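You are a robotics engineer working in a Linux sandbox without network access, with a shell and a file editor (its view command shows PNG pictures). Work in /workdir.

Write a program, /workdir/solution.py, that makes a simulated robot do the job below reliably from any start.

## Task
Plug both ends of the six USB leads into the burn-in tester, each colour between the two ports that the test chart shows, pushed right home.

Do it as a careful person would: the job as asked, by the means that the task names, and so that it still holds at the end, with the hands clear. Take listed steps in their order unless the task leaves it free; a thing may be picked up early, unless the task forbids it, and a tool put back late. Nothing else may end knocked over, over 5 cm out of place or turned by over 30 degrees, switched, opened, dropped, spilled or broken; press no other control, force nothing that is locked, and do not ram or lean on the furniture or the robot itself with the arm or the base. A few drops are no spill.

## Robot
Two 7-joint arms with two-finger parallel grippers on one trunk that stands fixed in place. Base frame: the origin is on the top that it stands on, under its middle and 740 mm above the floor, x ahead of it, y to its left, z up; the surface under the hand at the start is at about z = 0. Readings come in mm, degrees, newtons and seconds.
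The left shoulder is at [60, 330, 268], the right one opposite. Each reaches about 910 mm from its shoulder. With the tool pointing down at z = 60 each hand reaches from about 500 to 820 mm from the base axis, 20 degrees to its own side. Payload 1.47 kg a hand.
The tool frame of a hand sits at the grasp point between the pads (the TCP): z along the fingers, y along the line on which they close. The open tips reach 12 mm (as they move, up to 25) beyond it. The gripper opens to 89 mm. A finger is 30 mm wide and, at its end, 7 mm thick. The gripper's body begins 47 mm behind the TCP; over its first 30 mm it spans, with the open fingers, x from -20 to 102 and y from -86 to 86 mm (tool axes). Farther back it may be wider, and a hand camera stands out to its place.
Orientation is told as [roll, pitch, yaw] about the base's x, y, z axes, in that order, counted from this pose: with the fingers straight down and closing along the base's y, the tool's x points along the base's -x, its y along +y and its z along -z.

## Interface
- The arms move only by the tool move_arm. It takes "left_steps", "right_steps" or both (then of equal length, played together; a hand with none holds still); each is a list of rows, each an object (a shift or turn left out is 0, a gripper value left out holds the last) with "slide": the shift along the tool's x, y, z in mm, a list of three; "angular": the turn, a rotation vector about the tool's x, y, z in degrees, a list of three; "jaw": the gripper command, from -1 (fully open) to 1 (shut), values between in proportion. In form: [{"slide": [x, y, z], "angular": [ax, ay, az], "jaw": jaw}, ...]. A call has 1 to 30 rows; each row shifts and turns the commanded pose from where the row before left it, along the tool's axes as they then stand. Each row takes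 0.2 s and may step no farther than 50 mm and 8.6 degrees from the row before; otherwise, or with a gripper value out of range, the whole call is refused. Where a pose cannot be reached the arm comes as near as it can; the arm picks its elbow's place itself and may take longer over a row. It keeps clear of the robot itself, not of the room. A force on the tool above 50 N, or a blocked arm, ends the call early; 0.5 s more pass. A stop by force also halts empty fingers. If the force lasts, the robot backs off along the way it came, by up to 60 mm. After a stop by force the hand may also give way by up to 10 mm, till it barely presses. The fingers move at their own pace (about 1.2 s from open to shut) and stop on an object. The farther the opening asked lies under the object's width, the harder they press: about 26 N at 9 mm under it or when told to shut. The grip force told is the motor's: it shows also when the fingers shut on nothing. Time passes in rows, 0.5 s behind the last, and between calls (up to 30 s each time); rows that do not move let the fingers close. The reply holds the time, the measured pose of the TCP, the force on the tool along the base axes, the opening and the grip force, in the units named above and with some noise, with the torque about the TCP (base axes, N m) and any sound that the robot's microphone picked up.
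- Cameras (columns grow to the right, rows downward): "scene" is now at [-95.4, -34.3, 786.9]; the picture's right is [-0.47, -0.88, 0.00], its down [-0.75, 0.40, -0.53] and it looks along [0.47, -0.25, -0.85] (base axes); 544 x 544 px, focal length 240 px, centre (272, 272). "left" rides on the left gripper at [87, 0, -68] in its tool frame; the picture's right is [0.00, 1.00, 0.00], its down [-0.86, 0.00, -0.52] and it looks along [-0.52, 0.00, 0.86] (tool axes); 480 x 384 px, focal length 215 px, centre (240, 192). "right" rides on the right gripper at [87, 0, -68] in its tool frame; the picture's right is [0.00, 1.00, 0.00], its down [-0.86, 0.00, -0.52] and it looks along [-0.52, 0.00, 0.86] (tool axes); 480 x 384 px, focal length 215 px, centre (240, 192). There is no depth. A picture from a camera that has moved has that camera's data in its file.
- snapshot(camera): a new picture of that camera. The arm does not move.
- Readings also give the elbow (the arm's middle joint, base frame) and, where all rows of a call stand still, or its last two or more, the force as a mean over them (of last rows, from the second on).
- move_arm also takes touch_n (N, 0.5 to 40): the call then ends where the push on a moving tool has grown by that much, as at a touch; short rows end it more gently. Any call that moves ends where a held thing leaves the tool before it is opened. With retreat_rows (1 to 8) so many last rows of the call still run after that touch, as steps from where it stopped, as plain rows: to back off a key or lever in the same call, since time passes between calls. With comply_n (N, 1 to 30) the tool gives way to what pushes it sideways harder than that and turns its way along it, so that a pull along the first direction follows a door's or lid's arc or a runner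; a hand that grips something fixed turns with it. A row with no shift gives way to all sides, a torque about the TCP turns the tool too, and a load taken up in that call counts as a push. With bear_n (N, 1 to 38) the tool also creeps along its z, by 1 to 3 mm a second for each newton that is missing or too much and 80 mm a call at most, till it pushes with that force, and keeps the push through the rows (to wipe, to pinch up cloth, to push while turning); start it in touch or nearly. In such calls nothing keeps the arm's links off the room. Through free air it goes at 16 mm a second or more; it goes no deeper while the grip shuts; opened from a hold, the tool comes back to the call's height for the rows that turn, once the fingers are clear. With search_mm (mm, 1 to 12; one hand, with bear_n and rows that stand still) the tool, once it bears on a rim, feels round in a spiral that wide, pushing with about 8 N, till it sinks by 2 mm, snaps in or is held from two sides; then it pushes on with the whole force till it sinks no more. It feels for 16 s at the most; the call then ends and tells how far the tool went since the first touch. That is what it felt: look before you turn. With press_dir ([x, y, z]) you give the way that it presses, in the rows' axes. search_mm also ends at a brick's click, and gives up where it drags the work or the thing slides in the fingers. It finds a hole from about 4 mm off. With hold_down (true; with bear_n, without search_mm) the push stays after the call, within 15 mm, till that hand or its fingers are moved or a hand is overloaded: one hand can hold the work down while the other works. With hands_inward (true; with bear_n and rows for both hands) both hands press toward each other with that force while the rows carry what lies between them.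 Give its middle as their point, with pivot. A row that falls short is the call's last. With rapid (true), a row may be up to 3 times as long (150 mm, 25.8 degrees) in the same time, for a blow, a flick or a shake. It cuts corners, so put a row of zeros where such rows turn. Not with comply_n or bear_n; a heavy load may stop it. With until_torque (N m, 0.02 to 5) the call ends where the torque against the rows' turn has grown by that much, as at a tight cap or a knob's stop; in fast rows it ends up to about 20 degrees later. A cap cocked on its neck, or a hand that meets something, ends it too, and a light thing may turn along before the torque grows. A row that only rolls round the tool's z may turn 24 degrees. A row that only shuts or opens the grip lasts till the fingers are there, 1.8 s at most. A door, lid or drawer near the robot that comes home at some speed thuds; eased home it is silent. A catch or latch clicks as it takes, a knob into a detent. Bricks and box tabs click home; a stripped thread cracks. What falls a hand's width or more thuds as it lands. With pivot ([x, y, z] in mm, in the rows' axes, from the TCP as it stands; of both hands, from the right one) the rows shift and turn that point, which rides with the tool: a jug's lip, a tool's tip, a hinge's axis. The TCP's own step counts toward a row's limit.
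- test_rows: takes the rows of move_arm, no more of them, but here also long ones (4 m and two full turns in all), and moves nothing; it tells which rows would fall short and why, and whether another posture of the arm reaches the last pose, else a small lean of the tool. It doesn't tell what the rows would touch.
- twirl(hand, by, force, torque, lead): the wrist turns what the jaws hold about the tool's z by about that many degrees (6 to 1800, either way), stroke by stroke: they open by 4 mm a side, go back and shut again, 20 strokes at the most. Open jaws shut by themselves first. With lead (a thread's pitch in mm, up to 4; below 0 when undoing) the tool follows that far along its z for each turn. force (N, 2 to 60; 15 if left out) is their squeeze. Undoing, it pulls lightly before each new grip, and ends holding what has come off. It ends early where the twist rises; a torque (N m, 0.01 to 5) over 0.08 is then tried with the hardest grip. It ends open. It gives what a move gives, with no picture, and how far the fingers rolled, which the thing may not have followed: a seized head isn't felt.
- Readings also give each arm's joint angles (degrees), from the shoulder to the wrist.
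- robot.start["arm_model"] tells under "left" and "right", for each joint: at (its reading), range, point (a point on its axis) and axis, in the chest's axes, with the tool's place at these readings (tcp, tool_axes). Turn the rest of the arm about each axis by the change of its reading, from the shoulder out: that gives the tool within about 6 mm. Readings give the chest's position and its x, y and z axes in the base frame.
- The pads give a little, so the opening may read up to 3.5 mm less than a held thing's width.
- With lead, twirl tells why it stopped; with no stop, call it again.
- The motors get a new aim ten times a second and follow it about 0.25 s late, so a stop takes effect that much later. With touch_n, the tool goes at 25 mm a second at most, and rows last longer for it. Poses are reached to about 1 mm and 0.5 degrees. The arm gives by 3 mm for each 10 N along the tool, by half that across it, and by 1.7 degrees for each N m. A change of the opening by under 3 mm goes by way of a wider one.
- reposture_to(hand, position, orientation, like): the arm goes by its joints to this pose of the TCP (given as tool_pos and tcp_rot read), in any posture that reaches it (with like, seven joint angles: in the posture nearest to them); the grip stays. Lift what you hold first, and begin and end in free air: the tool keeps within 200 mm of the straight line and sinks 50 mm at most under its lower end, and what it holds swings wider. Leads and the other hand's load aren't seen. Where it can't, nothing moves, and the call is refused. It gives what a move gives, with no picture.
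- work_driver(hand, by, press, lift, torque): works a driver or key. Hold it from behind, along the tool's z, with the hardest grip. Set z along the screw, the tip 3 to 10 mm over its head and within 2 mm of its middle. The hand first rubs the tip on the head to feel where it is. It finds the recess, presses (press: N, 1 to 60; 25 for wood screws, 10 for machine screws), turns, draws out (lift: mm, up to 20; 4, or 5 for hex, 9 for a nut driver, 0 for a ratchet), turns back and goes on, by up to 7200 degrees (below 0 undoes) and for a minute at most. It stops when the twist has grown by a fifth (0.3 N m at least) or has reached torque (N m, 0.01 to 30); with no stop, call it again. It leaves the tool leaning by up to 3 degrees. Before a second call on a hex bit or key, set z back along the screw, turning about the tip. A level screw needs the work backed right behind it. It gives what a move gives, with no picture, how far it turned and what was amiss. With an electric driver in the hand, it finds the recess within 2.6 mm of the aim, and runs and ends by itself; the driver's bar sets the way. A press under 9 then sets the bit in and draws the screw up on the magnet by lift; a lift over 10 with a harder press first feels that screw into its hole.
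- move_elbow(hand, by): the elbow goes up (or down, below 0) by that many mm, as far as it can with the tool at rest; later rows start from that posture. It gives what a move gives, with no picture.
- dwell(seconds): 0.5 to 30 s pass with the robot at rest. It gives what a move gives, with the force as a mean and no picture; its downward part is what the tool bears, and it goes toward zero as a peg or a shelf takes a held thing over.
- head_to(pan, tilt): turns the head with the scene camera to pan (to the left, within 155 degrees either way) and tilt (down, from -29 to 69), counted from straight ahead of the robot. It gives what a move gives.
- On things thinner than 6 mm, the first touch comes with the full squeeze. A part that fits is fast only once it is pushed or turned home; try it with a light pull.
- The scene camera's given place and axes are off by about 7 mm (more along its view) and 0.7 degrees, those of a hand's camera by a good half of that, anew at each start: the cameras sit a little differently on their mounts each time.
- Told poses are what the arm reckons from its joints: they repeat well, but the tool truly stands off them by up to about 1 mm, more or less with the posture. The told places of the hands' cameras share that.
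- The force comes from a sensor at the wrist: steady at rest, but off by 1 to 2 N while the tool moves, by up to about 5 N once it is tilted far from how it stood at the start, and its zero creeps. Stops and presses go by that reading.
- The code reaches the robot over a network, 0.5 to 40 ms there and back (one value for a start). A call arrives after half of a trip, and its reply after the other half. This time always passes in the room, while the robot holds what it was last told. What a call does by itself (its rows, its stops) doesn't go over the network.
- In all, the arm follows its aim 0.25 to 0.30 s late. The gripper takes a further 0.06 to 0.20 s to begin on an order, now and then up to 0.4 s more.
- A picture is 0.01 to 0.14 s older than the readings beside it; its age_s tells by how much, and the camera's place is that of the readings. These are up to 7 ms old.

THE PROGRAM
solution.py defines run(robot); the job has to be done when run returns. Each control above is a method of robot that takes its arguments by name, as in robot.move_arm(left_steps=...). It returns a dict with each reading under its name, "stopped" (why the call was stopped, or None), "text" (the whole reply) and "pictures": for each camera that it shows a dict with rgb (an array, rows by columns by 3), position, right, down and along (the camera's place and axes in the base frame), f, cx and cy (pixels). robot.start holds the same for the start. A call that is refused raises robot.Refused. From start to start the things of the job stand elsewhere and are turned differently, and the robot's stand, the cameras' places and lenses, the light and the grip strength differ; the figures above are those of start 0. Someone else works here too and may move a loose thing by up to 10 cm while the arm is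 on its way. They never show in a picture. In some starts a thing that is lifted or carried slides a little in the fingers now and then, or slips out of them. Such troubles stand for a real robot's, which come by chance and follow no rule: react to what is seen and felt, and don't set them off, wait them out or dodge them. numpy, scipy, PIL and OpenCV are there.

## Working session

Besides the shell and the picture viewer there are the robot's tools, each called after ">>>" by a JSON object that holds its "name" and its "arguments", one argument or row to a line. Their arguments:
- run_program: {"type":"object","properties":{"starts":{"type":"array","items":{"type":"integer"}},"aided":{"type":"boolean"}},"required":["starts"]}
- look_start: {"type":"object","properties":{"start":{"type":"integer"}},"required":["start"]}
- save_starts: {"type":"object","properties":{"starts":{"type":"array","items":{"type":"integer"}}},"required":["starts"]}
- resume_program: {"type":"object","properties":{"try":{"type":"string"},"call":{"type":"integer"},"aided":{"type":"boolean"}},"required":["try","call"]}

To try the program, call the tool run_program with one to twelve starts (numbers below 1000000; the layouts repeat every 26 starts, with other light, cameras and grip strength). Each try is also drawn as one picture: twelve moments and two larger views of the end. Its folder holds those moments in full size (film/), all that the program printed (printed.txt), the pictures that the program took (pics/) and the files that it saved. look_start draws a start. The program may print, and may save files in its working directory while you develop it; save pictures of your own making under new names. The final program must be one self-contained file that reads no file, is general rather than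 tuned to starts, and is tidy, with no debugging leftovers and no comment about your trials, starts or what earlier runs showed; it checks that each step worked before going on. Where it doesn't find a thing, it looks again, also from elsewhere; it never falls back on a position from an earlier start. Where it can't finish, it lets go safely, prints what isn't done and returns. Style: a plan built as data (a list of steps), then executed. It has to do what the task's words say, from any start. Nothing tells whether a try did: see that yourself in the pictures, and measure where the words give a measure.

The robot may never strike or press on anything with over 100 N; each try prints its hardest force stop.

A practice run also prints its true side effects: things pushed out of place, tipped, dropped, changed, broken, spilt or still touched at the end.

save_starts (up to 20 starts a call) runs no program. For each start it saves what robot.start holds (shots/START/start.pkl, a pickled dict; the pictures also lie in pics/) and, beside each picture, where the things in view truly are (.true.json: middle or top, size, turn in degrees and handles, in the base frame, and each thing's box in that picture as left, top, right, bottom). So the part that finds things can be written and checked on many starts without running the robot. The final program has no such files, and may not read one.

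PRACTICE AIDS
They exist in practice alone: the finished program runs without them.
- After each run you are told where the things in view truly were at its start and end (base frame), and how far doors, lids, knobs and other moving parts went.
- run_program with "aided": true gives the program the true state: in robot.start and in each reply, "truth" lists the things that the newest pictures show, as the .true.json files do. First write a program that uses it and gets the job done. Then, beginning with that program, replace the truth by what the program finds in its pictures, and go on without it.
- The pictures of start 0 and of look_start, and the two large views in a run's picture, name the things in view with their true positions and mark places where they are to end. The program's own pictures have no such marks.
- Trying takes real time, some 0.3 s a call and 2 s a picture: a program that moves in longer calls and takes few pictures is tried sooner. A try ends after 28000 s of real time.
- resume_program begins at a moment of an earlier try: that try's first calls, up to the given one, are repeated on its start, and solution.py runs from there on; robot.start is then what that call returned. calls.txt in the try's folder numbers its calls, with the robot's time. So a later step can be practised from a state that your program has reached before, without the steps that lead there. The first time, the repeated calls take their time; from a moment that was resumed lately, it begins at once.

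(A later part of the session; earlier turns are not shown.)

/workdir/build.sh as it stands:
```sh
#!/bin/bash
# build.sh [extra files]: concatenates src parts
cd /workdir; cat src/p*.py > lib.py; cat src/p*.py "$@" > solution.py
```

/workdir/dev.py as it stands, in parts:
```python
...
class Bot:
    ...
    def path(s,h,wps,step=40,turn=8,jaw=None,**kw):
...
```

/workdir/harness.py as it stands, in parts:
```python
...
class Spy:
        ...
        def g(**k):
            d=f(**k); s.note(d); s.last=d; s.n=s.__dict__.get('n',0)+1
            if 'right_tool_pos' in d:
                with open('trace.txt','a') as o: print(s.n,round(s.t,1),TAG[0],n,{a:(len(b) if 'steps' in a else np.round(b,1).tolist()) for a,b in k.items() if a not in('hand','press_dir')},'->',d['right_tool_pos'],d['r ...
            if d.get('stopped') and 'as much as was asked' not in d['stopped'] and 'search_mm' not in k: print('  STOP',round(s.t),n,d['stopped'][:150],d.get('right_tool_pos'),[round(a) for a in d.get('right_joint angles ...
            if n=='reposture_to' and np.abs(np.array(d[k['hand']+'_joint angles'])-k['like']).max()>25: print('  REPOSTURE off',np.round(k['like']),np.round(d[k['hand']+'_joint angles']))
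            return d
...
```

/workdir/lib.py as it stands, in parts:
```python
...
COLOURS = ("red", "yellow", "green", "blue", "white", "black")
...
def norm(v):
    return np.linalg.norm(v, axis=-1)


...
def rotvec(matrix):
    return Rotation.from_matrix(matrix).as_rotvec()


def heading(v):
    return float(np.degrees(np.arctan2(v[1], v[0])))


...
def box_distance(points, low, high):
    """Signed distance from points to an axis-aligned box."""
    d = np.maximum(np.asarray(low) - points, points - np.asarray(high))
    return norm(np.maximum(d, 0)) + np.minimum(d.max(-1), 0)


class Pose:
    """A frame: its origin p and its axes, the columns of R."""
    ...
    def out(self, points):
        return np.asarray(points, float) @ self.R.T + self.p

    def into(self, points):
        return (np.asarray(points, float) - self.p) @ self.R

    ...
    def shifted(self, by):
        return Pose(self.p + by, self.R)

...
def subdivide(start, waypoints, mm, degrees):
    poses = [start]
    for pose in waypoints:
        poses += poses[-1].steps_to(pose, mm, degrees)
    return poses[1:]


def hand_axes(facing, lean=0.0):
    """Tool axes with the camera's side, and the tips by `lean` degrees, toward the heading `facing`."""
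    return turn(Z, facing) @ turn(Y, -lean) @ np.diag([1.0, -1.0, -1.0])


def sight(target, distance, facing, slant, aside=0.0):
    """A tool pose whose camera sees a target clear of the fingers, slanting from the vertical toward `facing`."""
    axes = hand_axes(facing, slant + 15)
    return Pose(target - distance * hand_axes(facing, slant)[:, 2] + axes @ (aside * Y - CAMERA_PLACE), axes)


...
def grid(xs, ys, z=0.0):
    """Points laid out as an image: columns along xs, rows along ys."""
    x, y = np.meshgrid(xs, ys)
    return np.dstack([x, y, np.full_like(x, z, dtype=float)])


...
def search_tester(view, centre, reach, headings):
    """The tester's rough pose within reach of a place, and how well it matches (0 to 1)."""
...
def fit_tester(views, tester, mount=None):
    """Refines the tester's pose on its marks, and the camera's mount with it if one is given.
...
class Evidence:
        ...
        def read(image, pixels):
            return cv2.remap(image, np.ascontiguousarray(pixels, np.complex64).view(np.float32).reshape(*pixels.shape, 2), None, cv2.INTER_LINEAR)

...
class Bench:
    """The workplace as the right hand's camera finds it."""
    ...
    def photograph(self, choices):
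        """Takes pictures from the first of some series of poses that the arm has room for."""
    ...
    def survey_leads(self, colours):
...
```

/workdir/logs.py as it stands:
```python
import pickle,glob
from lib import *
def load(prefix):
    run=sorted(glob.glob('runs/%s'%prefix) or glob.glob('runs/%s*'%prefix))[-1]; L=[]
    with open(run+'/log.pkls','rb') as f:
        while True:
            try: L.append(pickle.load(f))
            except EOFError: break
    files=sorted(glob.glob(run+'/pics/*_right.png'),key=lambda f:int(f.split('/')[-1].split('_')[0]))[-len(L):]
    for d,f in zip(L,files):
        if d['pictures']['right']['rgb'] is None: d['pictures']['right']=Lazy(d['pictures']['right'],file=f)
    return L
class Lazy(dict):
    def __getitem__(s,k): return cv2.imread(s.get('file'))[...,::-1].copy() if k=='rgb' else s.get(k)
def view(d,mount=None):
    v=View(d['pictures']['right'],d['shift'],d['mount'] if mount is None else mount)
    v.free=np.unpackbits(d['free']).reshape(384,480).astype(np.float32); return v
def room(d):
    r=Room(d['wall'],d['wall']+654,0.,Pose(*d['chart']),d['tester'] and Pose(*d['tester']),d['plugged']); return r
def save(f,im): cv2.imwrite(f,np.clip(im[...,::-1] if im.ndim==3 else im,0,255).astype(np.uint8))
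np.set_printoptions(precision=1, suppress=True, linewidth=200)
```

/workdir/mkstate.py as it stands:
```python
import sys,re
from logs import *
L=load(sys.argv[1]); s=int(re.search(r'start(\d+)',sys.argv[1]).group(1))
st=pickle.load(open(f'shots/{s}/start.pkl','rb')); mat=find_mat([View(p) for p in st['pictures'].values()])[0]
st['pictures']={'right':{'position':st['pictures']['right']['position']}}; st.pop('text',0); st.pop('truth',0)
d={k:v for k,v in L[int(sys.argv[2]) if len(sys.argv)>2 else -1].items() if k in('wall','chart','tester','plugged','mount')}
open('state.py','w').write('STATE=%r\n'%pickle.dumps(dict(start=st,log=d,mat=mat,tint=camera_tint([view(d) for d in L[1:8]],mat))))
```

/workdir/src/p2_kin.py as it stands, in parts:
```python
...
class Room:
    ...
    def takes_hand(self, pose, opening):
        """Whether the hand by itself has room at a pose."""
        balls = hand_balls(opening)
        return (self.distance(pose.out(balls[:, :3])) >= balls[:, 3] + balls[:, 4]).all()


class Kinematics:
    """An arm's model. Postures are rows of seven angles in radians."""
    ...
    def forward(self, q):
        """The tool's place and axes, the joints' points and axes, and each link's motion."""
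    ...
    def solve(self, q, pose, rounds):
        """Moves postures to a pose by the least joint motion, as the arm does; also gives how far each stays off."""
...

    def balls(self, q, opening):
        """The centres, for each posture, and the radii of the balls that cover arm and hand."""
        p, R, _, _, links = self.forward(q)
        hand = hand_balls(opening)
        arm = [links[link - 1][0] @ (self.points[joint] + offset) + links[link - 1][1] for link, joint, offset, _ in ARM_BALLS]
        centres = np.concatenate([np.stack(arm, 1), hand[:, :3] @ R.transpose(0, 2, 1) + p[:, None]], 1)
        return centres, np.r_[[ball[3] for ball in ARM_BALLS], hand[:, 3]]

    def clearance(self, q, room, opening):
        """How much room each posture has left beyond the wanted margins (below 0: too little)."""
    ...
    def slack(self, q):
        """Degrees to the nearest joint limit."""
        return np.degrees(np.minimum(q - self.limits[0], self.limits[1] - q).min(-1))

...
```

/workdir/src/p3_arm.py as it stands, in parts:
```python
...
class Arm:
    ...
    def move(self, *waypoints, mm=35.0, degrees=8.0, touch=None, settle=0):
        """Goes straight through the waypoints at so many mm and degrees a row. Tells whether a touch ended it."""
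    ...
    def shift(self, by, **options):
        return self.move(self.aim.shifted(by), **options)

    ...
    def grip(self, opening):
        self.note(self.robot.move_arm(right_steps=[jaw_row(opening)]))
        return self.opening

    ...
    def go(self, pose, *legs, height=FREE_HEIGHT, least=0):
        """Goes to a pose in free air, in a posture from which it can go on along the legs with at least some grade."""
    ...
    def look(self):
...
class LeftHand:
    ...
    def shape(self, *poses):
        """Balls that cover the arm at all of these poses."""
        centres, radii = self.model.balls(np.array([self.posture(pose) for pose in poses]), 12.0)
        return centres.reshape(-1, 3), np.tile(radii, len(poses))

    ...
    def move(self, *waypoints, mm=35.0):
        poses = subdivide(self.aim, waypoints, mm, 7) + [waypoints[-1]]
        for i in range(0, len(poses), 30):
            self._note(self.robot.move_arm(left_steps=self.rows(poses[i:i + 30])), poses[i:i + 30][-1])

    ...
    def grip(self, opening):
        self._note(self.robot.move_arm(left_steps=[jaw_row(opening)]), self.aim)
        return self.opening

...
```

View /workdir/tmp/a.png

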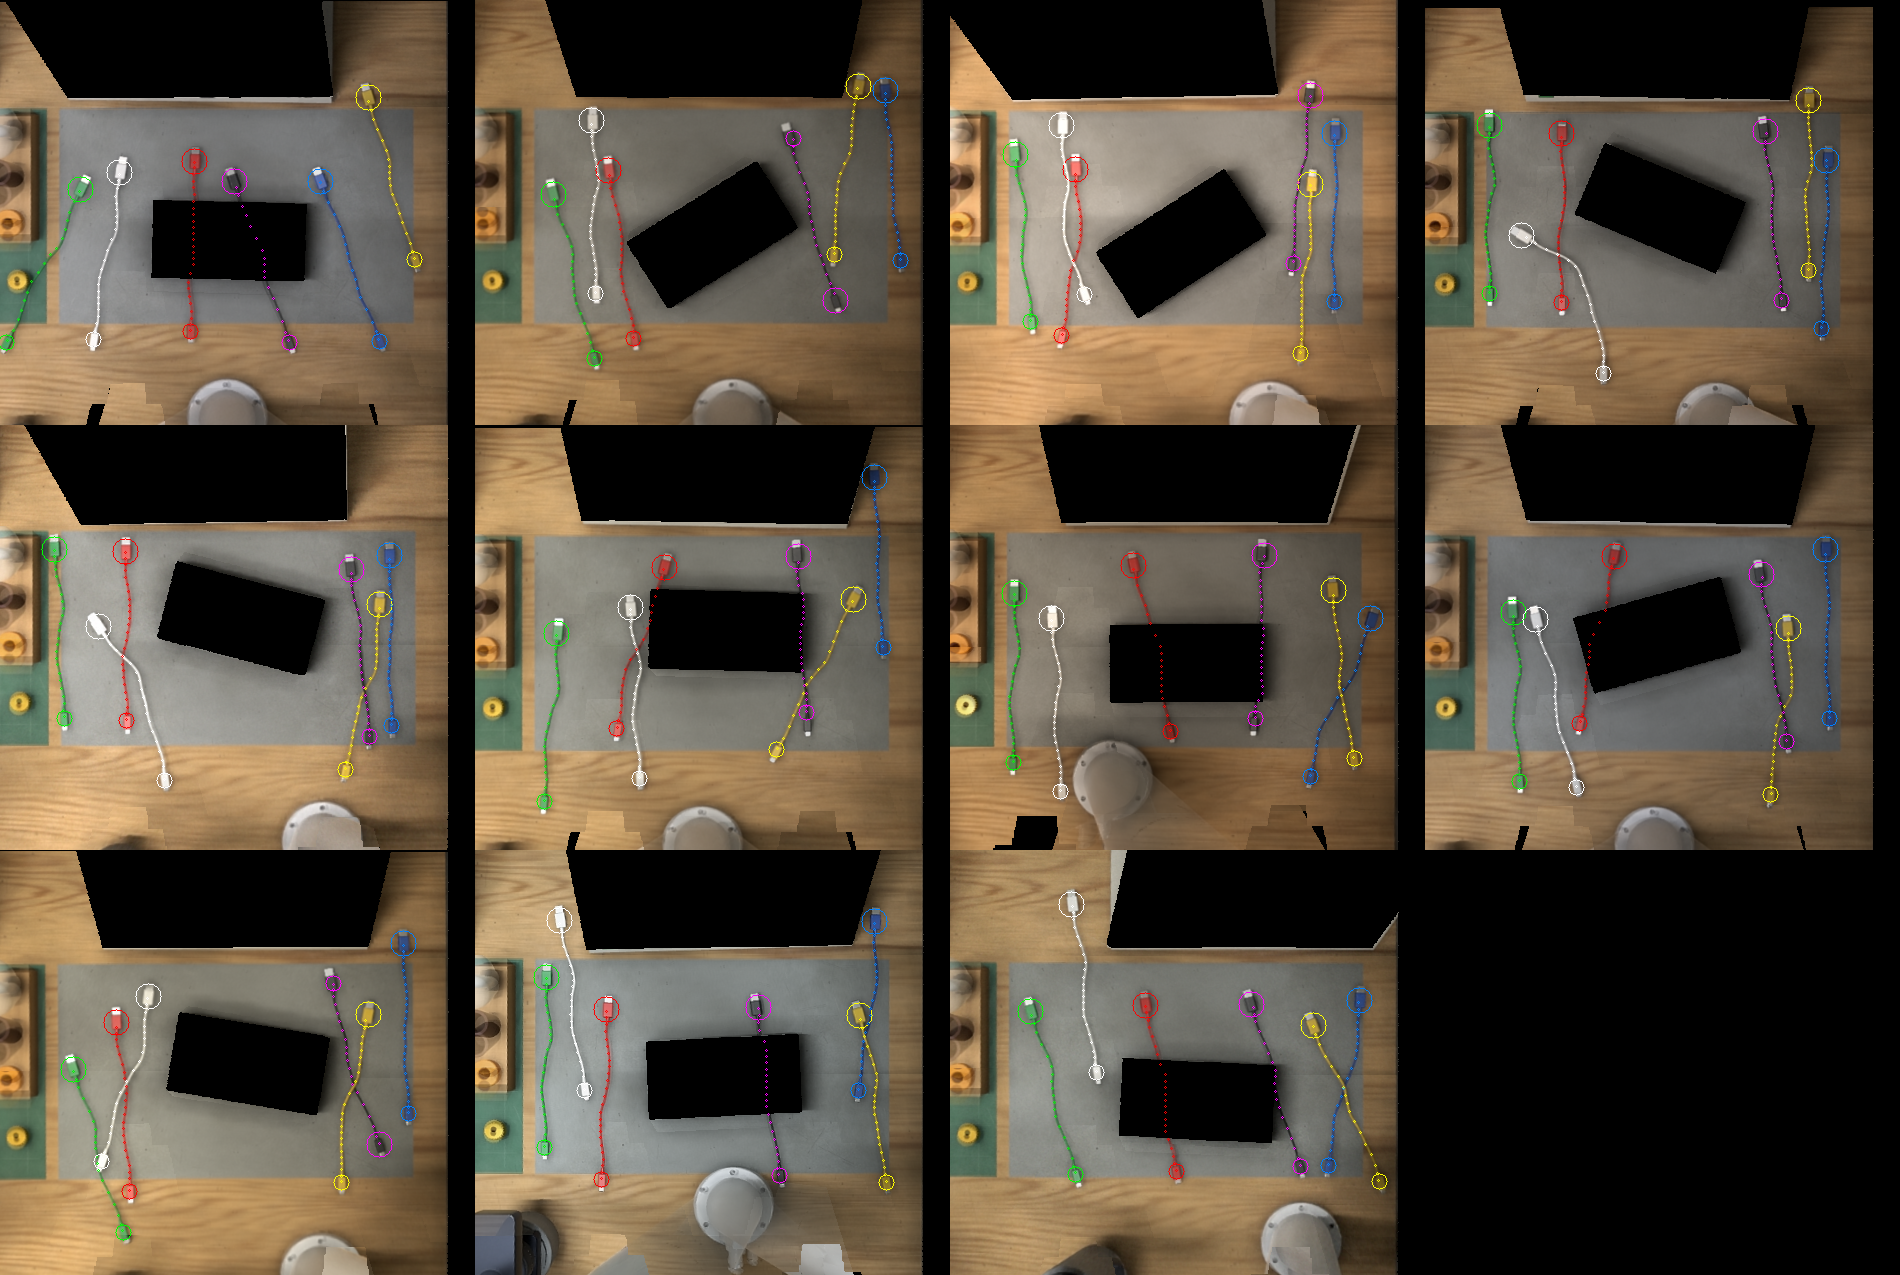

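View /workdir/tmp/b.png

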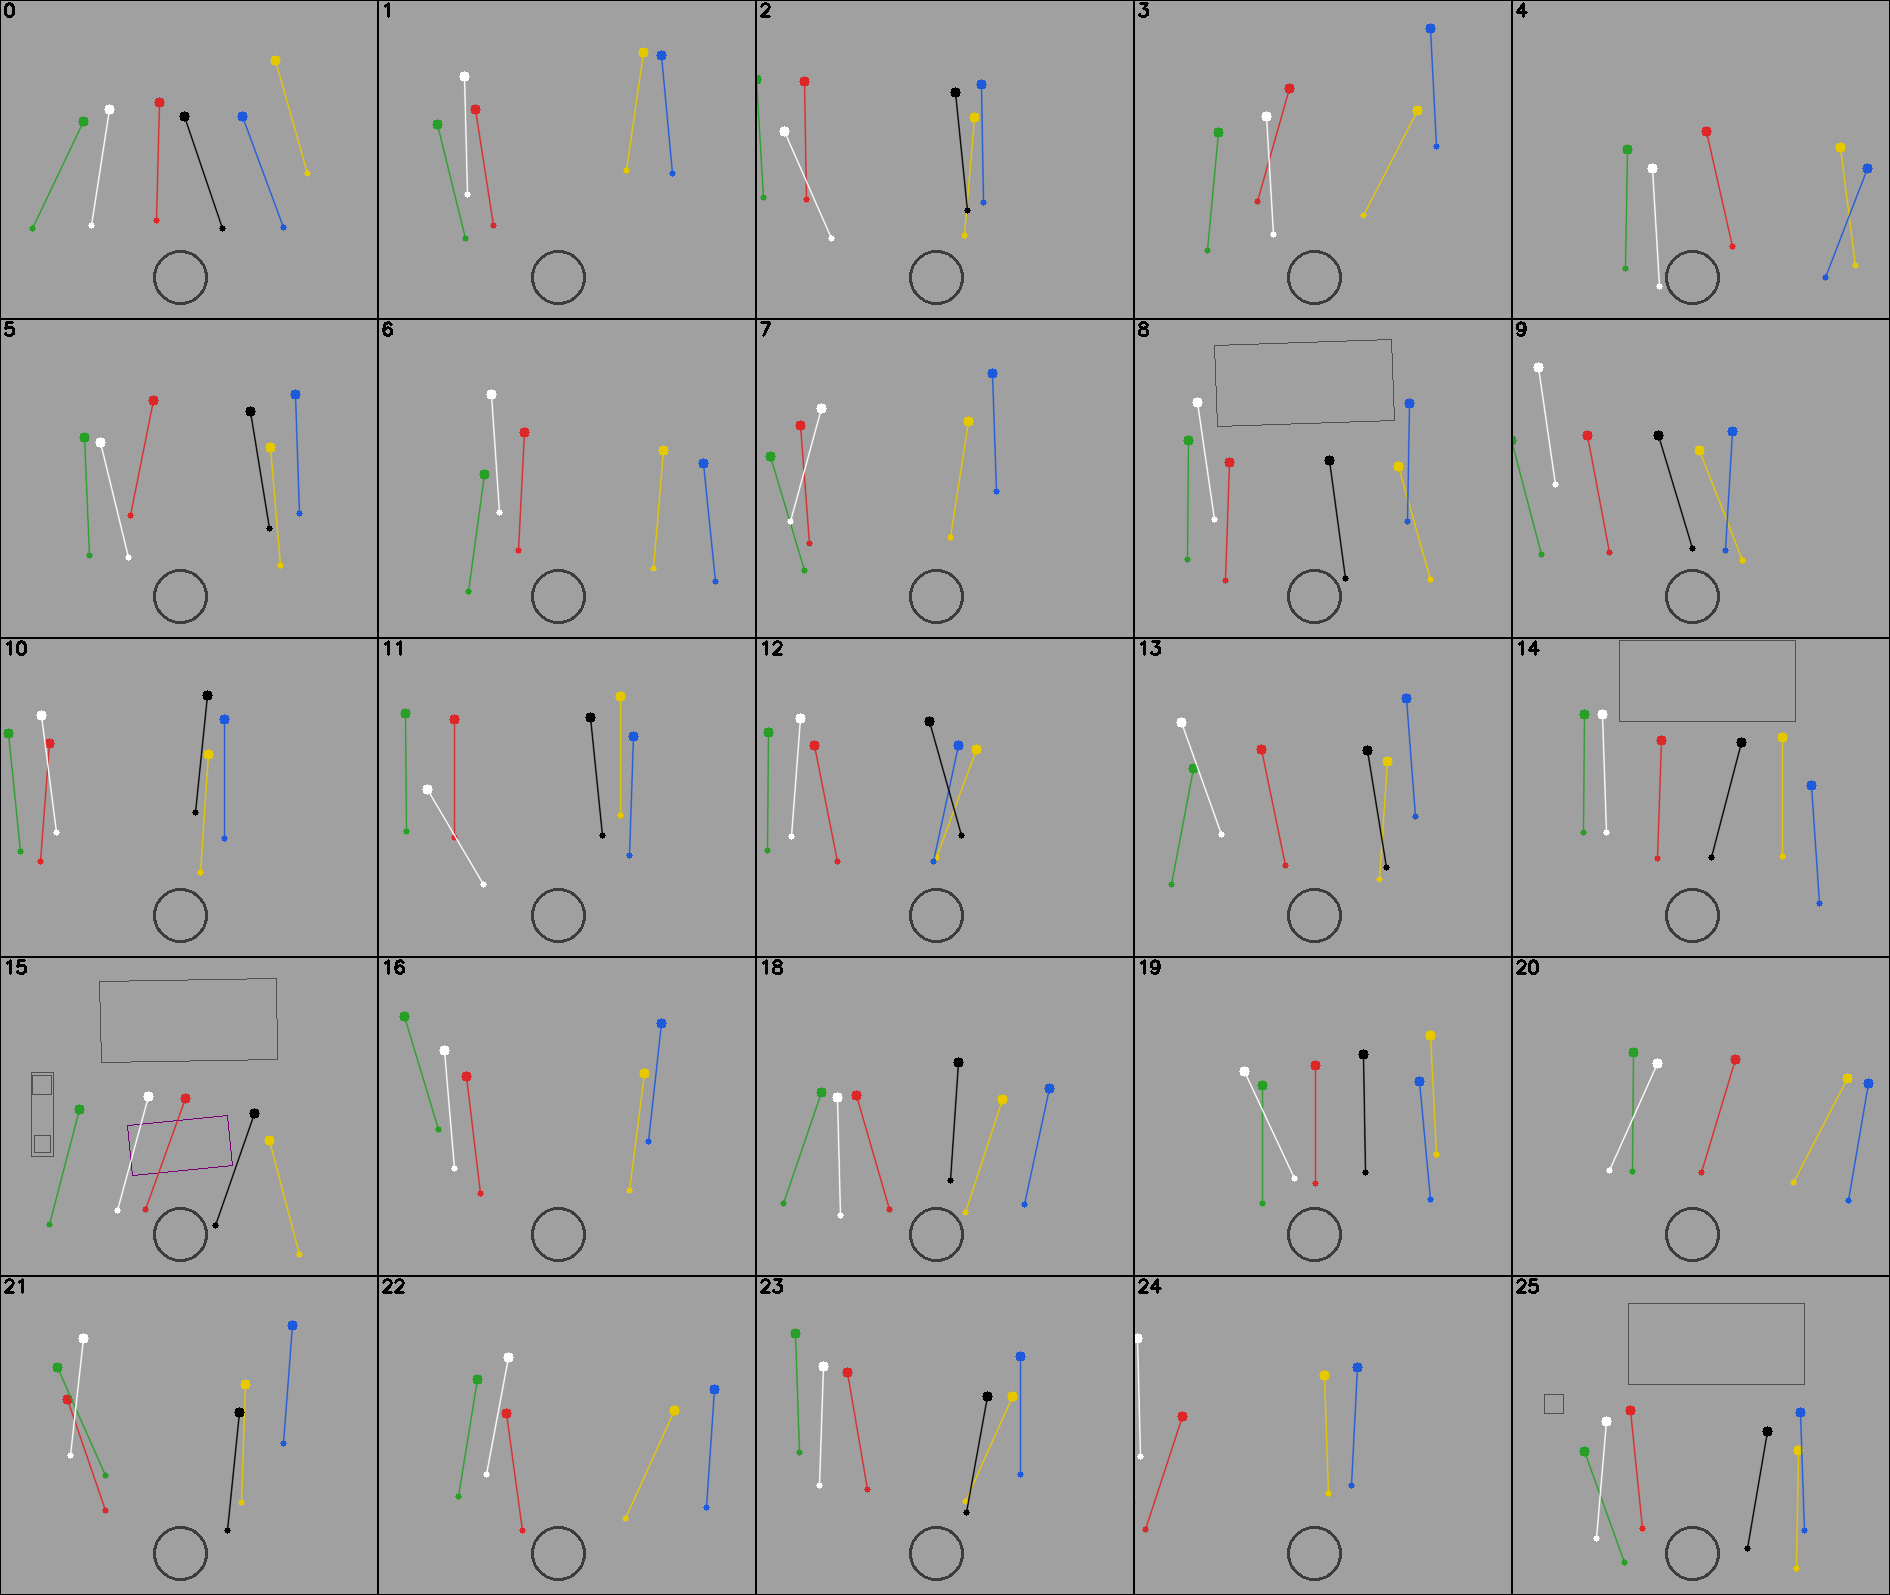

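```bash
cd /workdir; export OMP_NUM_THREADS=1 OPENBLAS_NUM_THREADS=1; python - <<'E'
from logs import *
for s in (0,4,8,9):
    T={t['name']:t for d in load('013_start%d'%s) for t in d['truth'] or []}
    print(s,[(n[:7],T[n]['centre'][2],T[n].get('tilt'),T[n].get('foot_top_z')) for n in ('burn-in tester','red usb lead','black usb lead','green usb lead')])
print([(n,t['centre'],t.get('size')) for n,t in T.items() if 'plug' not in n and 'lead' not in n and t['centre'][1]<330])
E
ls -d runs/0{0,1}* | tr '\n' ' '; grep -l "drag" runs/00*/printed.txt runs/01[0-2]*/printed.txt | head; for f in $(grep -l "drag\|pull" runs/0*/solution.py | head -3); do d=$(dirname $f); echo $d; tail -25 $d/printed.txt | cut -c1-170; done
```

```text
0 [('burn-in', 26.0, 0, [1.0, 51.0]), ('red usb', 2.0, None, None), ('black u', 2.0, None, None), ('green u', 2.0, None, None)]
4 [('burn-in', 26.0, 0, [1.0, 51.0]), ('red usb', 2.0, None, None), ('black u', 2.0, None, None), ('green u', 2.0, None, None)]
runs/003_start2 runs/004_start2 runs/005_start2 runs/006_start2 runs/007_start2 runs/008_start0 runs/009_start1 runs/009_start3 runs/009_start4 runs/009_start6 runs/009_start8 runs/009_start9 runs/010_start15 runs/010_start20 runs/010_start9 runs/011_start20 runs/012_start20 runs/013_start0 runs/013_start1 runs/013_start10 runs/013_start11 runs/013_start2 runs/013_start3 runs/013_start4 runs/013_start5 runs/013_start6 runs/013_start7 runs/013_start8 runs/013_start9 runs/014_start1 runs/014_start10 runs/014_start7 runs/015_start1 runs/015_start10 runs/016_start10 runs/016_start2 runs/016_start7 runs/017_start0 runs/018_start1 runs/018_start7 runs/019_start1 runs/019_start10 runs/019_start7 Traceback (most recent call last):
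  File "<stdin>", line 4, in <module>
KeyError: 'burn-in tester'
```

```bash
cd /workdir; cat runs/008_start0/printed.txt | cut -c1-200 | head -50; tail -25 runs/008_start0/solution.py | cut -c1-220
```

```text
snap 0    T red wide plug [476.0, -279.0, 4.0] -91.0 90 [0.0, 9.0]
   T red slim plug [194.0, -273.0, 4.0] -91.0 90 [0.0, 7.0]
raw 0.9s t 13.2 r [470.0, -279.8, 26.5] [-0.1, 0.1, 179.0] F [0.3, 0.2, 0.2] w 16.0 25.9 q [0, 12, 7, 141, -3, 27, 10] 
snap 1    T red wide plug [476.0, -280.0, 4.0] -91.0 90 [0.0, 9.0]
   T red slim plug [194.0, -273.0, 4.0] -91.0 90 [0.0, 7.0]
   T burn-in tester [343.0, -333.0, 26.0] -91.0 0 [1.0, 51.0]
mv 0.8s t 14.0 r [469.6, -279.8, 29.5] [-0.1, 0.1, 179.0] F [0.5, 0.0, -0.2] w 16.0 25.5 q [-1, 12, 7, 141, -3, 27, 10] 
mv 2.2s t 15.8 r [465.7, -254.4, 29.2] [0.1, -0.2, -166.1] F [-2.4, -1.3, -0.5] w 16.0 25.7 q [0, 12, 10, 141, -5, 28, 0] 
mv 2.4s t 17.5 r [461.0, -230.3, 28.3] [0.0, -0.3, -151.1] F [-5.1, -3.3, -0.7] w 16.0 25.8 q [0, 12, 13, 141, -6, 28, -10] 
snap 2    T red wide plug [466.0, -228.0, 6.0] -61.0 89 [2.0, 11.0]
   T red slim plug [194.0, -273.0, 4.0] -91.0 90 [0.0, 7.0]
   T burn-in tester [343.0, -333.0, 26.0] -91.0 0 [1.0, 52.0]
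mv 2.5s t 19.3 r [457.6, -206.6, 28.3] [-0.2, -0.8, -136.3] F [-5.9, -4.2, -1.0] w 16.0 26.0 q [1, 13, 16, 139, -8, 29, -21] 
mv 2.9s t 21.1 r [453.3, -183.7, 26.8] [-0.5, -0.8, -121.3] F [-7.7, -7.6, -1.0] w 16.0 25.8 q [1, 14, 19, 139, -10, 29, -31] 
snap 3    T red wide plug [456.0, -179.0, 5.0] -31.0 89 [0.0, 9.0]
   T red slim plug [202.0, -272.0, 4.0] -90.0 90 [0.0, 7.0]
mv 3.2s t 22.9 r [449.8, -169.6, 26.6] [-0.9, -1.3, -110.3] F [-3.2, -4.7, 1.7] w 16.0 25.5 q [1, 15, 21, 138, -11, 30, -39] stopped in row 6 (right hand): the force on the tool changed by as much as 
mv 1.7s t 24.2 r [447.6, -167.0, 26.9] [-1.3, -2.1, -107.9] F [-4.9, -4.1, 2.3] w 16.0 26.3 q [1, 15, 21, 137, -12, 32, -40] stopped in row 4 (right hand): the force on the tool changed by as much as 
snap 4    T red wide plug [448.0, -162.0, 5.0] -18.0 88 [-1.0, 10.0]
   T red slim plug [211.0, -270.0, 4.0] -93.0 90 [0.0, 7.0]
mv 1.3s t 25.4 r [447.2, -166.7, 27.0] [-1.5, -2.3, -108.2] F [-4.6, -4.3, 2.3] w 16.0 25.8 q [1, 15, 21, 137, -12, 32, -40] stopped in row 3 (right hand): the force on the tool changed by as much as 
mv 1.6s t 26.6 r [446.7, -165.9, 26.9] [-1.3, -2.5, -108.3] F [-5.4, -4.6, 3.0] w 16.0 25.9 q [2, 15, 21, 137, -12, 32, -39] stopped in row 3 (right hand): the force on the tool changed by as much as 
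snap 5    T red wide plug [448.0, -161.0, 5.0] -18.0 87 [-1.0, 10.0]
   T red slim plug [211.0, -270.0, 4.0] -93.0 90 [0.0, 7.0]
raw 1.6s t 28.6 r [446.2, -167.0, 27.0] [-1.3, -2.6, -108.3] F [0.2, 0.1, -0.1] w 26.0 0.1 q [1, 15, 21, 137, -12, 32, -39] 
mv 0.7s t 30.4 r [463.2, -74.7, 194.8] [-0.9, -1.7, -116.9] F [0.0, 0.1, 0.0] w 26.0 0.0 q [6, 5, 27, 116, -3, 61, -29] 
mv 1.2s t 33.1 r [376.5, -224.8, 250.2] [1.6, 18.9, 162.5] F [0.0, -0.1, -0.3] w 26.0 0.1 q [-4, -44, 27, 152, 7, 54, 33] 
snap 6    T red wide plug [448.0, -164.0, 4.0] -31.0 90 [0.0, 9.0]
   T red slim plug [211.0, -270.0, 4.0] -93.0 90 [0.0, 7.0]
   T black wide plug [443.0, -339.0, 5.0] -71.0 93 [0.0, 10.0]
mv 0.8s t 34.7 r [384.8, -325.6, 122.2] [0.9, -1.6, -177.9] F [0.1, 0.1, -0.2] w 26.0 0.0 q [-7, -18, 9, 153, 2, 46, -3] 
mv 1.9s t 37.9 r [384.3, -326.3, 77.4] [0.9, -1.6, -178.0] F [-0.6, 0.2, 1.1] w 26.0 0.2 q [-8, -11, 9, 156, 1, 36, -2] stopped in row 13 (right hand): the force on the tool changed by as much as was 
raw 1.0s t 39.3 r [384.3, -326.3, 77.3] [0.9, -1.6, -178.0] F [0.2, 0.0, -0.1] w 0.0 20.8 q [-8, -11, 9, 156, 1, 36, -2] 
snap 7    T black wide plug [443.0, -339.0, 5.0] -71.0 93 [0.0, 10.0]
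mv 1.3s t 40.4 r [385.0, -325.6, 76.6] [1.2, -1.5, -176.7] F [0.1, -0.2, 0.3] w 0.0 21.1 q [-7, -10, 9, 156, 1, 35, -2] stopped in row 3 (right hand): the force on the tool changed by as much as was a
mv 1.3s t 41.4 r [385.6, -325.3, 76.6] [1.3, -1.4, -175.9] F [-0.1, 0.4, 1.7] w 0.0 20.7 q [-7, -10, 9, 156, 0, 35, -3] stopped in row 2 (right hand): the force on the tool changed by as much as was a
mv 1.4s t 42.4 r [386.1, -325.3, 76.5] [1.0, -1.6, -175.5] F [-1.4, 0.1, 3.8] w 0.0 20.2 q [-7, -10, 9, 156, 1, 36, -4] stopped in row 2 (right hand): the force on the tool changed by as much as was a
mv 1.5s t 43.5 r [387.3, -324.8, 76.4] [0.9, -1.4, -174.5] F [0.6, 0.2, 2.9] w 0.0 20.1 q [-7, -10, 9, 156, 1, 35, -5] stopped in row 3 (right hand): the force on the tool changed by as much as was as
mv 1.3s t 44.5 r [387.4, -325.0, 76.4] [1.1, -1.4, -174.3] F [-0.6, 0.2, 3.5] w 0.0 20.3 q [-7, -10, 9, 156, 1, 35, -5] stopped in row 2 (right hand): the force on the tool changed by as much as was a
mv 1.4s t 45.5 r [388.1, -325.3, 76.5] [0.8, -1.5, -173.8] F [1.5, -0.2, 2.6] w 0.0 20.1 q [-7, -10, 8, 156, 1, 36, -6] stopped in row 2 (right hand): the force on the tool changed by as much as was a
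mv 1.2s t 46.5 r [388.5, -325.4, 76.5] [0.8, -1.6, -173.8] F [1.0, -0.6, 2.9] w 0.0 20.5 q [-7, -10, 8, 156, 1, 36, -5] stopped in row 2 (right hand): the force on the tool changed by as much as was a
mv 1.2s t 47.4 r [389.0, -325.3, 76.4] [0.8, -1.6, -173.8] F [0.6, 0.4, 3.1] w 0.0 20.3 q [-7, -10, 8, 155, 1, 36, -5] stopped in row 2 (right hand): the force on the tool changed by as much as was as
mv 1.3s t 48.4 r [389.6, -325.3, 76.5] [0.8, -1.7, -173.8] F [-0.7, 0.8, 3.9] w 0.0 19.9 q [-7, -9, 8, 155, 1, 36, -6] stopped in row 2 (right hand): the force on the tool changed by as much as was as
mv 1.2s t 49.4 r [390.1, -325.3, 76.5] [0.8, -1.6, -173.8] F [0.7, -0.4, 3.5] w 0.0 20.0 q [-7, -9, 8, 155, 1, 36, -5] stopped in row 2 (right hand): the force on the tool changed by as much as was as
raw 1.5s t 50.5 r [390.5, -324.6, 76.5] [0.8, -1.2, -173.9] F [0.1, 0.6, 6.8] w 26.4 0.0 q [-7, -10, 8, 155, 1, 35, -5] 
mv 1.4s t 52.5 r [619.5, -297.1, 187.2] [1.1, -1.6, 176.2] F [0.1, 0.2, -0.3] w 26.0 0.0 q [-4, 21, 9, 97, -4, 65, 10] 
mv 1.2s t 55.3 r [467.6, -272.1, 241.1] [1.5, 21.0, 95.5] F [0.6, 0.2, -0.4] w 26.0 0.0 q [7, -7, 11, 124, -20, 71, 110] 
snap 8    T red wide plug [448.0, -164.0, 4.0] -32.0 90 [0.0, 9.0]
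   T red slim plug [212.0, -271.0, 4.0] -96.0 90 [0.0, 7.0]
   T black wide plug [443.0, -340.0, 5.0] -71.0 92 [0.0, 10.0]
    b.go('left',[380,100,340],ori(-30,0))
    b.go(h,[400,-400,250],ori(90,0),jaw=1-2*26/89)
    b.go(h,[400,-300,250],ori(179,20)); tr(b.snap(h),'red','black','tester')
    R=ori(179,0)
    b.go(h,[470,-279,100],R)
    b.go(h,[470,-279,35],R);b.go(h,[470,-279,26.5],R,step=2,touch_n=3)
    b.quiet=False
    b.jaw(h,0); tr(b.snap(h),'red','tester')
    b.go(h,[470,-279,30],R)
    for i in range(1,9):
        b.go(h,[470-3*i,-279+i*25,30],ori(179+min(i*15,90),0),step=5,turn=3,touch_n=8)
        if i%2==0: tr(b.snap(h),'red','tester')
    b.jaw(h,26)
    b.go(h,[440,-80,200],ori(260,0))
    b.go(h,[400,-250,250],ori(179,20)); tr(b.snap(h),'red','black','tester')
    R=ori(199,0)
    b.go(h,[439,-340.5,120],R)
    b.go(h,[441,-340,26.5],R,step=4,touch_n=3); b.jaw(h,0); tr(b.snap(h),'black','tester')
    for i in range(1,5):
        b.go(h,[441+i*12,-340+i*25,30],ori(199+i*12,0),step=4,turn=3,touch_n=8)
    for i in range(1,7):
        b.go(h,[489-i*5,-240+i*25,30],ori(270,0),step=4,turn=3,touch_n=8)
    b.jaw(h,26)
    b.go(h,[440,-100,200],ori(260,0))
    b.go(h,[400,-250,250],ori(179,20)); tr(b.snap(h),'red','black','tester')
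```

```bash
cd /workdir; export OMP_NUM_THREADS=1 OPENBLAS_NUM_THREADS=1
python - <<'E'
s=open('src/p2_kin.py').read()
s=s.replace('''    def balls(self, q, opening):''','''    def reaches(self, poses, room, opening, count=16):
        """For each of many poses, a quick estimate of the most room that a posture has there."""
        best = np.full(len(poses), -99.0)
        index = np.repeat([i for i, pose in enumerate(poses) if room.takes_hand(pose, opening)], count).astype(int)
        if len(index):
            targets = Pose([poses[i].p for i in index], [poses[i].R for i in index])
            q = np.radians([(0, 10, bend, 140, roll, 30 if abs(roll) < 90 else -30, 0) for bend in (-45, -10, 10, 45) for roll in (-140, -30, 30, 140)])
            q = np.tile(q, (len(index) // count, 1))
            start, goal = self.forward(q)[0] - self.base, targets.p - self.base
            q[:, 0] = (np.arctan2(goal[:, 1], goal[:, 0]) - np.arctan2(start[:, 1], start[:, 0])) * np.sign(self.axes[0, 2])
            _, R, _, axes, _ = self.forward(q)
            q[:, 6] = (rotvec(targets.R @ R.transpose(0, 2, 1)) * axes[:, 6]).sum(1)
            q, miss = self.solve(q, targets, 14)
            np.maximum.at(best, index, np.where(miss < 0.5, np.minimum(self.clearance(q, room, opening), self.slack(q) - 6), -99))
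        return best

    def balls(self, q, opening):''')
open('src/p2_kin.py','w').write(s)
E
./build.sh; cat > t_map.py <<'E'
from logs import *
import sys,time
from multiprocessing import Pool
def job(s):
    A=load('013_start%d'%s); R=room(A[-1]); K=Kinematics(pickle.load(open('shots/%d/start.pkl'%s,'rb')),'right')
    mat=np.array([R.chart.p[0]-188,R.wall_y+347,0]); pts=grid(np.arange(mat[0]+200,20,-25),np.arange(mat[1]+350,mat[1]-351,-25),0).transpose(1,0,2); out=[]
    t=time.time()
    def M(f,l,o): 
        ax=hand_axes(f,l); return (K.reaches([Pose(p+Z-ax@((15 if l<0 else -15 if l else 0),0,25.7),ax) for p in pts.reshape(-1,3)],R,o)>0).reshape(pts.shape[:2])
    a=M(0,0,22); b=M(180,0,22); c=M(0,-30,14)|M(180,30,14); d=M(90,0,22)|M(-90,0,22)
    rows=['%4d '%pts[i,0,0]+''.join('#' if a[i,j] else 'b' if b[i,j] else 'c' if c[i,j] else 'O' if norm(pts[i,j]-K.base)<65 else '.' for j in range(a.shape[1]))+'  '+''.join('s' if d[i,j] else '.' for j in range(a.shape[1])) for i in range(len(a))]
    return 'start %d %.0fs\n'%(s,time.time()-t)+'\n'.join(rows)
for o in Pool(2).imap(job,map(int,sys.argv[1:])): print(o)
E
python t_map.py 8 2 4 3; python -c "
import pickle;print(pickle.load(open('shots/0/start.pkl','rb'))['arm_model']['right']['range'])"
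```

```text
start 8 2s
 488 ....#...................##...  ....s...................ss...
 463 ....#b...............bbb##...  ...sss..................ss...
 438 ....#bbbbbbbbbbbbbbbbbbb##...  ...sssssssssssssssssssssss...
 413 ....##bbbbbbbbbbb#########...  ...sssssssssssssssssssssss...
 388 ....######################...  ...sssssssssssssssssssssss...
 363 ....######################...  ...sssssssssssss.....sssss...
 338 ....######...........#####...  ...sssssss...........sssss...
 313 ....#####............#####...  ...sssssss...........sssss...
 288 ....#####............#####...  ...sssssss...........sssss...
 263 ....#####............#####...  ...sssssss...........sssss...
 238 ....#####............c####...  ...sssssss...........sssss...
 213 ....#####............c####...  ...sssssss...........sssss...
 188 ....#####........##b.c####...  ...sssssss............ssss...
 163 ....#####c##c.....cbbcc###...  ...ssssss.ss.......ss..sss...
 138 ....####cc#cc......cb#c###...  ...sssss..s.........ss.sss...
 113 ....####c##c..OOO..cc#ccc#...  .....sss.ss..........s...s...
  88 ....c###c##c.OOOOO..c##cc#...  ......ss.ss..........ss..s...
  63 .....cccc#c..OOOOO...##cc#...  ......s..s...........ss..s...
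  38 .......cccc..OOOOO...##cc#...  ......s..............ss..s...
start 2 3s
 583 ......................####...  ......................ssss...
 558 ...................bbb####...  ...s..................ssss...
 533 ....bbbbbbbbbbbbbbbbbb####...  ...sssssss..ssssssssssssss...
 508 ....bbbbbc...bb###########...  ...sssssss......ssssssssss...
 483 ....#####........#########...  ...ssssss..........sssssss...
 458 ....#####............#####...  ...ssssss............sssss...
 433 ....####c............#####...  ...ssssss...........ssssss...
 408 ....####c............#####...  ...ssssss............sssss...
 383 ....####.............#####...  ...ssssss...........ssssss...
 358 ....######...........####c...  ...ssssss...........sssss....
 333 ....##########......######...  ...sssssssss........ssssss...
 308 ....###############.######...  ...sssssssssssss....ssssss...
 283 ....######################...  ...sssssssssssssssssssssss...
 258 ....##############cccc##c#...  ...sssssssssssssss....ss.s...
 233 ....############ccc##cccc....  ...sssssssssssss.............
 208 ....##########cc######bcc....  ...sssssssssss..sssssss......
 183 ....#########cc###cccccccc...  ...ssssssssss..sss...........
 158 ....#########c##cccccccccc...  ...ssssssssss.ss.............
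 133 ....########cc#ccc....cc.c...  ...sssssssss..s..............
 108 ....########c##cc.OOOO.......  ...s.....sss.ss..............
  83 ....cccccc##c##c.OOOOO.......  ...s......ss.ss..............
  58 bb........ccc##..OOOOOO......  ..........s..ss..............
  33 bb.........cccc...OOOO.......  ..s.......s..................
start 4 2s
 486 ....#....................#...  ...sss..................ss...
 461 ....#b..................##...  ...sss..................ss...
 436 ....#bbbbbbbbbbbbbbbbbbb##...  ...sssssssssssssssssssssss...
 411 ....##bbbbbbbbbbbbbbbbbb##...  ...sssssssssssssssssssssss...
 386 ....######################...  ...sssssssssssssssssssssss...
 361 ....######################...  ...sssssssssssssssssssssss...
 336 ....######################...  ...ssssss...........ssssss...
 311 ....####c...........c#####...  ...ssssss...........ssssss...
 286 ....####.............#####...  ...ssssss...........ssssss...
 261 ....####.............#####...  ...ssssss...........ssssss...
 236 ....##cc.............#####...  ...sss..............ssssss...
 211 ....cc##.............#####...  ...s..sss...........ssssss...
 186 ....c###.............#####...  .....sss............ssssss...
 161 ....##cc.....bb..#########...  ....ss..............ssssss...
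 136 ....#ccc.....cb#c#########...  ...s..........ss.sssssssss...
 111 ....#cc.OOO..cc#c#########...  ...............s.sssssssss...
  86 ....c..OOOOO..c#bc########...  ...............ss.ssssssss...
  61 ...#c..OOOOO..c##c########...  ...s...........ss.ssssssss...
  36 ..ccc..OOOOO...#bc########...  ...............s..ssssssss...
start 3 3s
 591 ....#...................##...  ...ss...................s....
 566 ....#bbb................##...  ...ss...................ss...
 541 ....#bbbbbbbbbbbbbbbbbbb##...  ...sssssssssssssssssssssss...
 516 ....########bbbbbbbbbbbb##...  ...sssssssssssssssssssssss...
 491 ....######################...  ...sssssss...........sssss...
 466 ....#####c...........c####...  ...sssssss...........sssss...
 441 ....#####.............####...  ...sssssss...........sssss...
 416 ....#####.............####...  ...sssssss...........sssss...
 391 ....#####.............####...  ...sssssss...........sssss...
 366 ....#####............c####...  ...sssssss...........sssss...
 341 ....#####............c####...  ...sssssss...........sssss...
 316 ....######################...  ...sssssss...........sssss...
 291 ....######################...  ...sssssssssssssssssssssss...
 266 ....######################...  ...sssssssssssssssssssssss...
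 241 ....######ccccccc#########...  ...sssssss.......sssssssss...
 216 ....#####cc#####bcc#######...  ...ssssss..ssssss..sssssss...
 191 ....####c####cc##bcc######...  ...sssss.ssss..sss..ssssss...
 166 ....###c##cccccccbbcc#####...  ...ssss.ss.......ss..sssss...
 141 ....##cc#ccc...cccb#c#####...  ...sss..s.........ss.sssss...
 116 ....##c##cc..OO..cc#cc####...  ...sss.ss..........s..ssss...
  91 ....##c##c..OOOO..c##c####...  ....ss.ss..........ss.ssss...
  66 ....ccc#c..OOOOO...##c####...  ....s..s...........ss.ssss...
  41 .....cccc..OOOOO...##c####...  ....s..............ss.ssss...
[[-175.0, 175.0], [-116.0, 118.0], [-175.0, 175.0], [-3.0, 181.0], [-175.0, 175.0], [-95.0, 178.0], [-175.0, 175.0]]
```

```bash
cd /workdir; export OMP_NUM_THREADS=1 OPENBLAS_NUM_THREADS=1; cp exp.py exp_cycle.py
cat > exp.py <<'E'
def rs(path,step=10):
    s=np.r_[0,np.cumsum(norm(np.diff(path,axis=0)))]; return np.column_stack([np.interp(np.arange(0,s[-1],step),s,path[:,k]) for k in range(3)])
def extract(b,lead):
    arm=b.arm; T=b.room.tester; c=lead.colour; P=rs(lead.path); U=T.into(P); under=np.flatnonzero(box_distance(U[:,:2],(-120,-60),(120,60))<0); s=np.sign(U[under,0].mean())
    arm.grip(24)
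    for i in range(under[-1]+2,len(P)):
        t=heading(P[min(i+1,len(P)-1)]-P[i-1]); g=Pose((*P[i,:2],26),hand_axes(t)); f=heading(T.R[:,1])
        way=[Pose(T.out((U[i,0]+s*30,max(U[i,1],88),-20)),hand_axes(f-s*15)),Pose(T.out((s*185,88,-20)),hand_axes(f-s*45)),Pose(T.out((s*195,-50,60)),hand_axes(f-s*45)),Pose(T.out((s*195,-70,270)),hand_axes(f-s*45))]
        try: arm.go(g.shifted(170*Z),([g]+way,b.room)); break
        except NoWay: continue
    else: print(c,'noway'); return
    arm.move(g.shifted(20*Z)); arm.look()
    if arm.move(g.shifted(-5*Z),mm=3,touch=3): arm.shift(1*Z)
    w=arm.grip(0); F=[]
    for p in subdivide(arm.aim,way,30,30):
        arm.move(p,mm=7); F.append(round(norm(arm.force)))
        if F[-1]>32: break
        if any(p is x for x in way[1:]): arm.look()
    print(c,U[under[[0,-1]],0].round(),'i',i,'w',w,arm.opening,F,'call',b.robot.n)
    if F[-1]<=32: arm.move(Pose(T.out((s*200,100,-10)),hand_axes(f)),mm=20)
    arm.grip(24); arm.shift(max(0,250-arm.aim.p[2])*Z)
    v,=b.photograph([sight(T.p,330,0,sl)] for sl in (-10,-25)); N=fit_tester([v],search_tester(v,T.p,60,range(-150,-29,3))[0])[0]; b.room.tester=N
    print('   tester',T.into(N.p)[:2].round(),round(heading(N.R[:,0])-heading(T.R[:,0])))
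def run(robot):
    robot=Spy(robot); b=Bench(robot)
    for f in (b.left.get_ready,b.find_tester,b.calibrate,b.read_chart):
        TAG[0]=f.__name__; f()
    TAG[0]='over'; leads=b.survey_leads(COLOURS); T=b.room.tester
    depth={c:box_distance(T.into(l.path)[:,:2],(-120,-999),(120,999))[np.abs(T.into(l.path)[:,1])<60].min(initial=9) for c,l in leads.items()}
    for c in sorted(depth,key=lambda c:-depth[c]):
        l=leads[c]
        if l.path[0,0]>l.path[-1,0]: l.path=l.path[::-1]
        TAG[0]=c+' out'
        try:
            if depth[c]<0: extract(b,l)
        except Trouble as e: print(c,str(e)[:60]); break
E
./build.sh harness.py exp.py; python -c "import solution"
```

```text
(no output)
```

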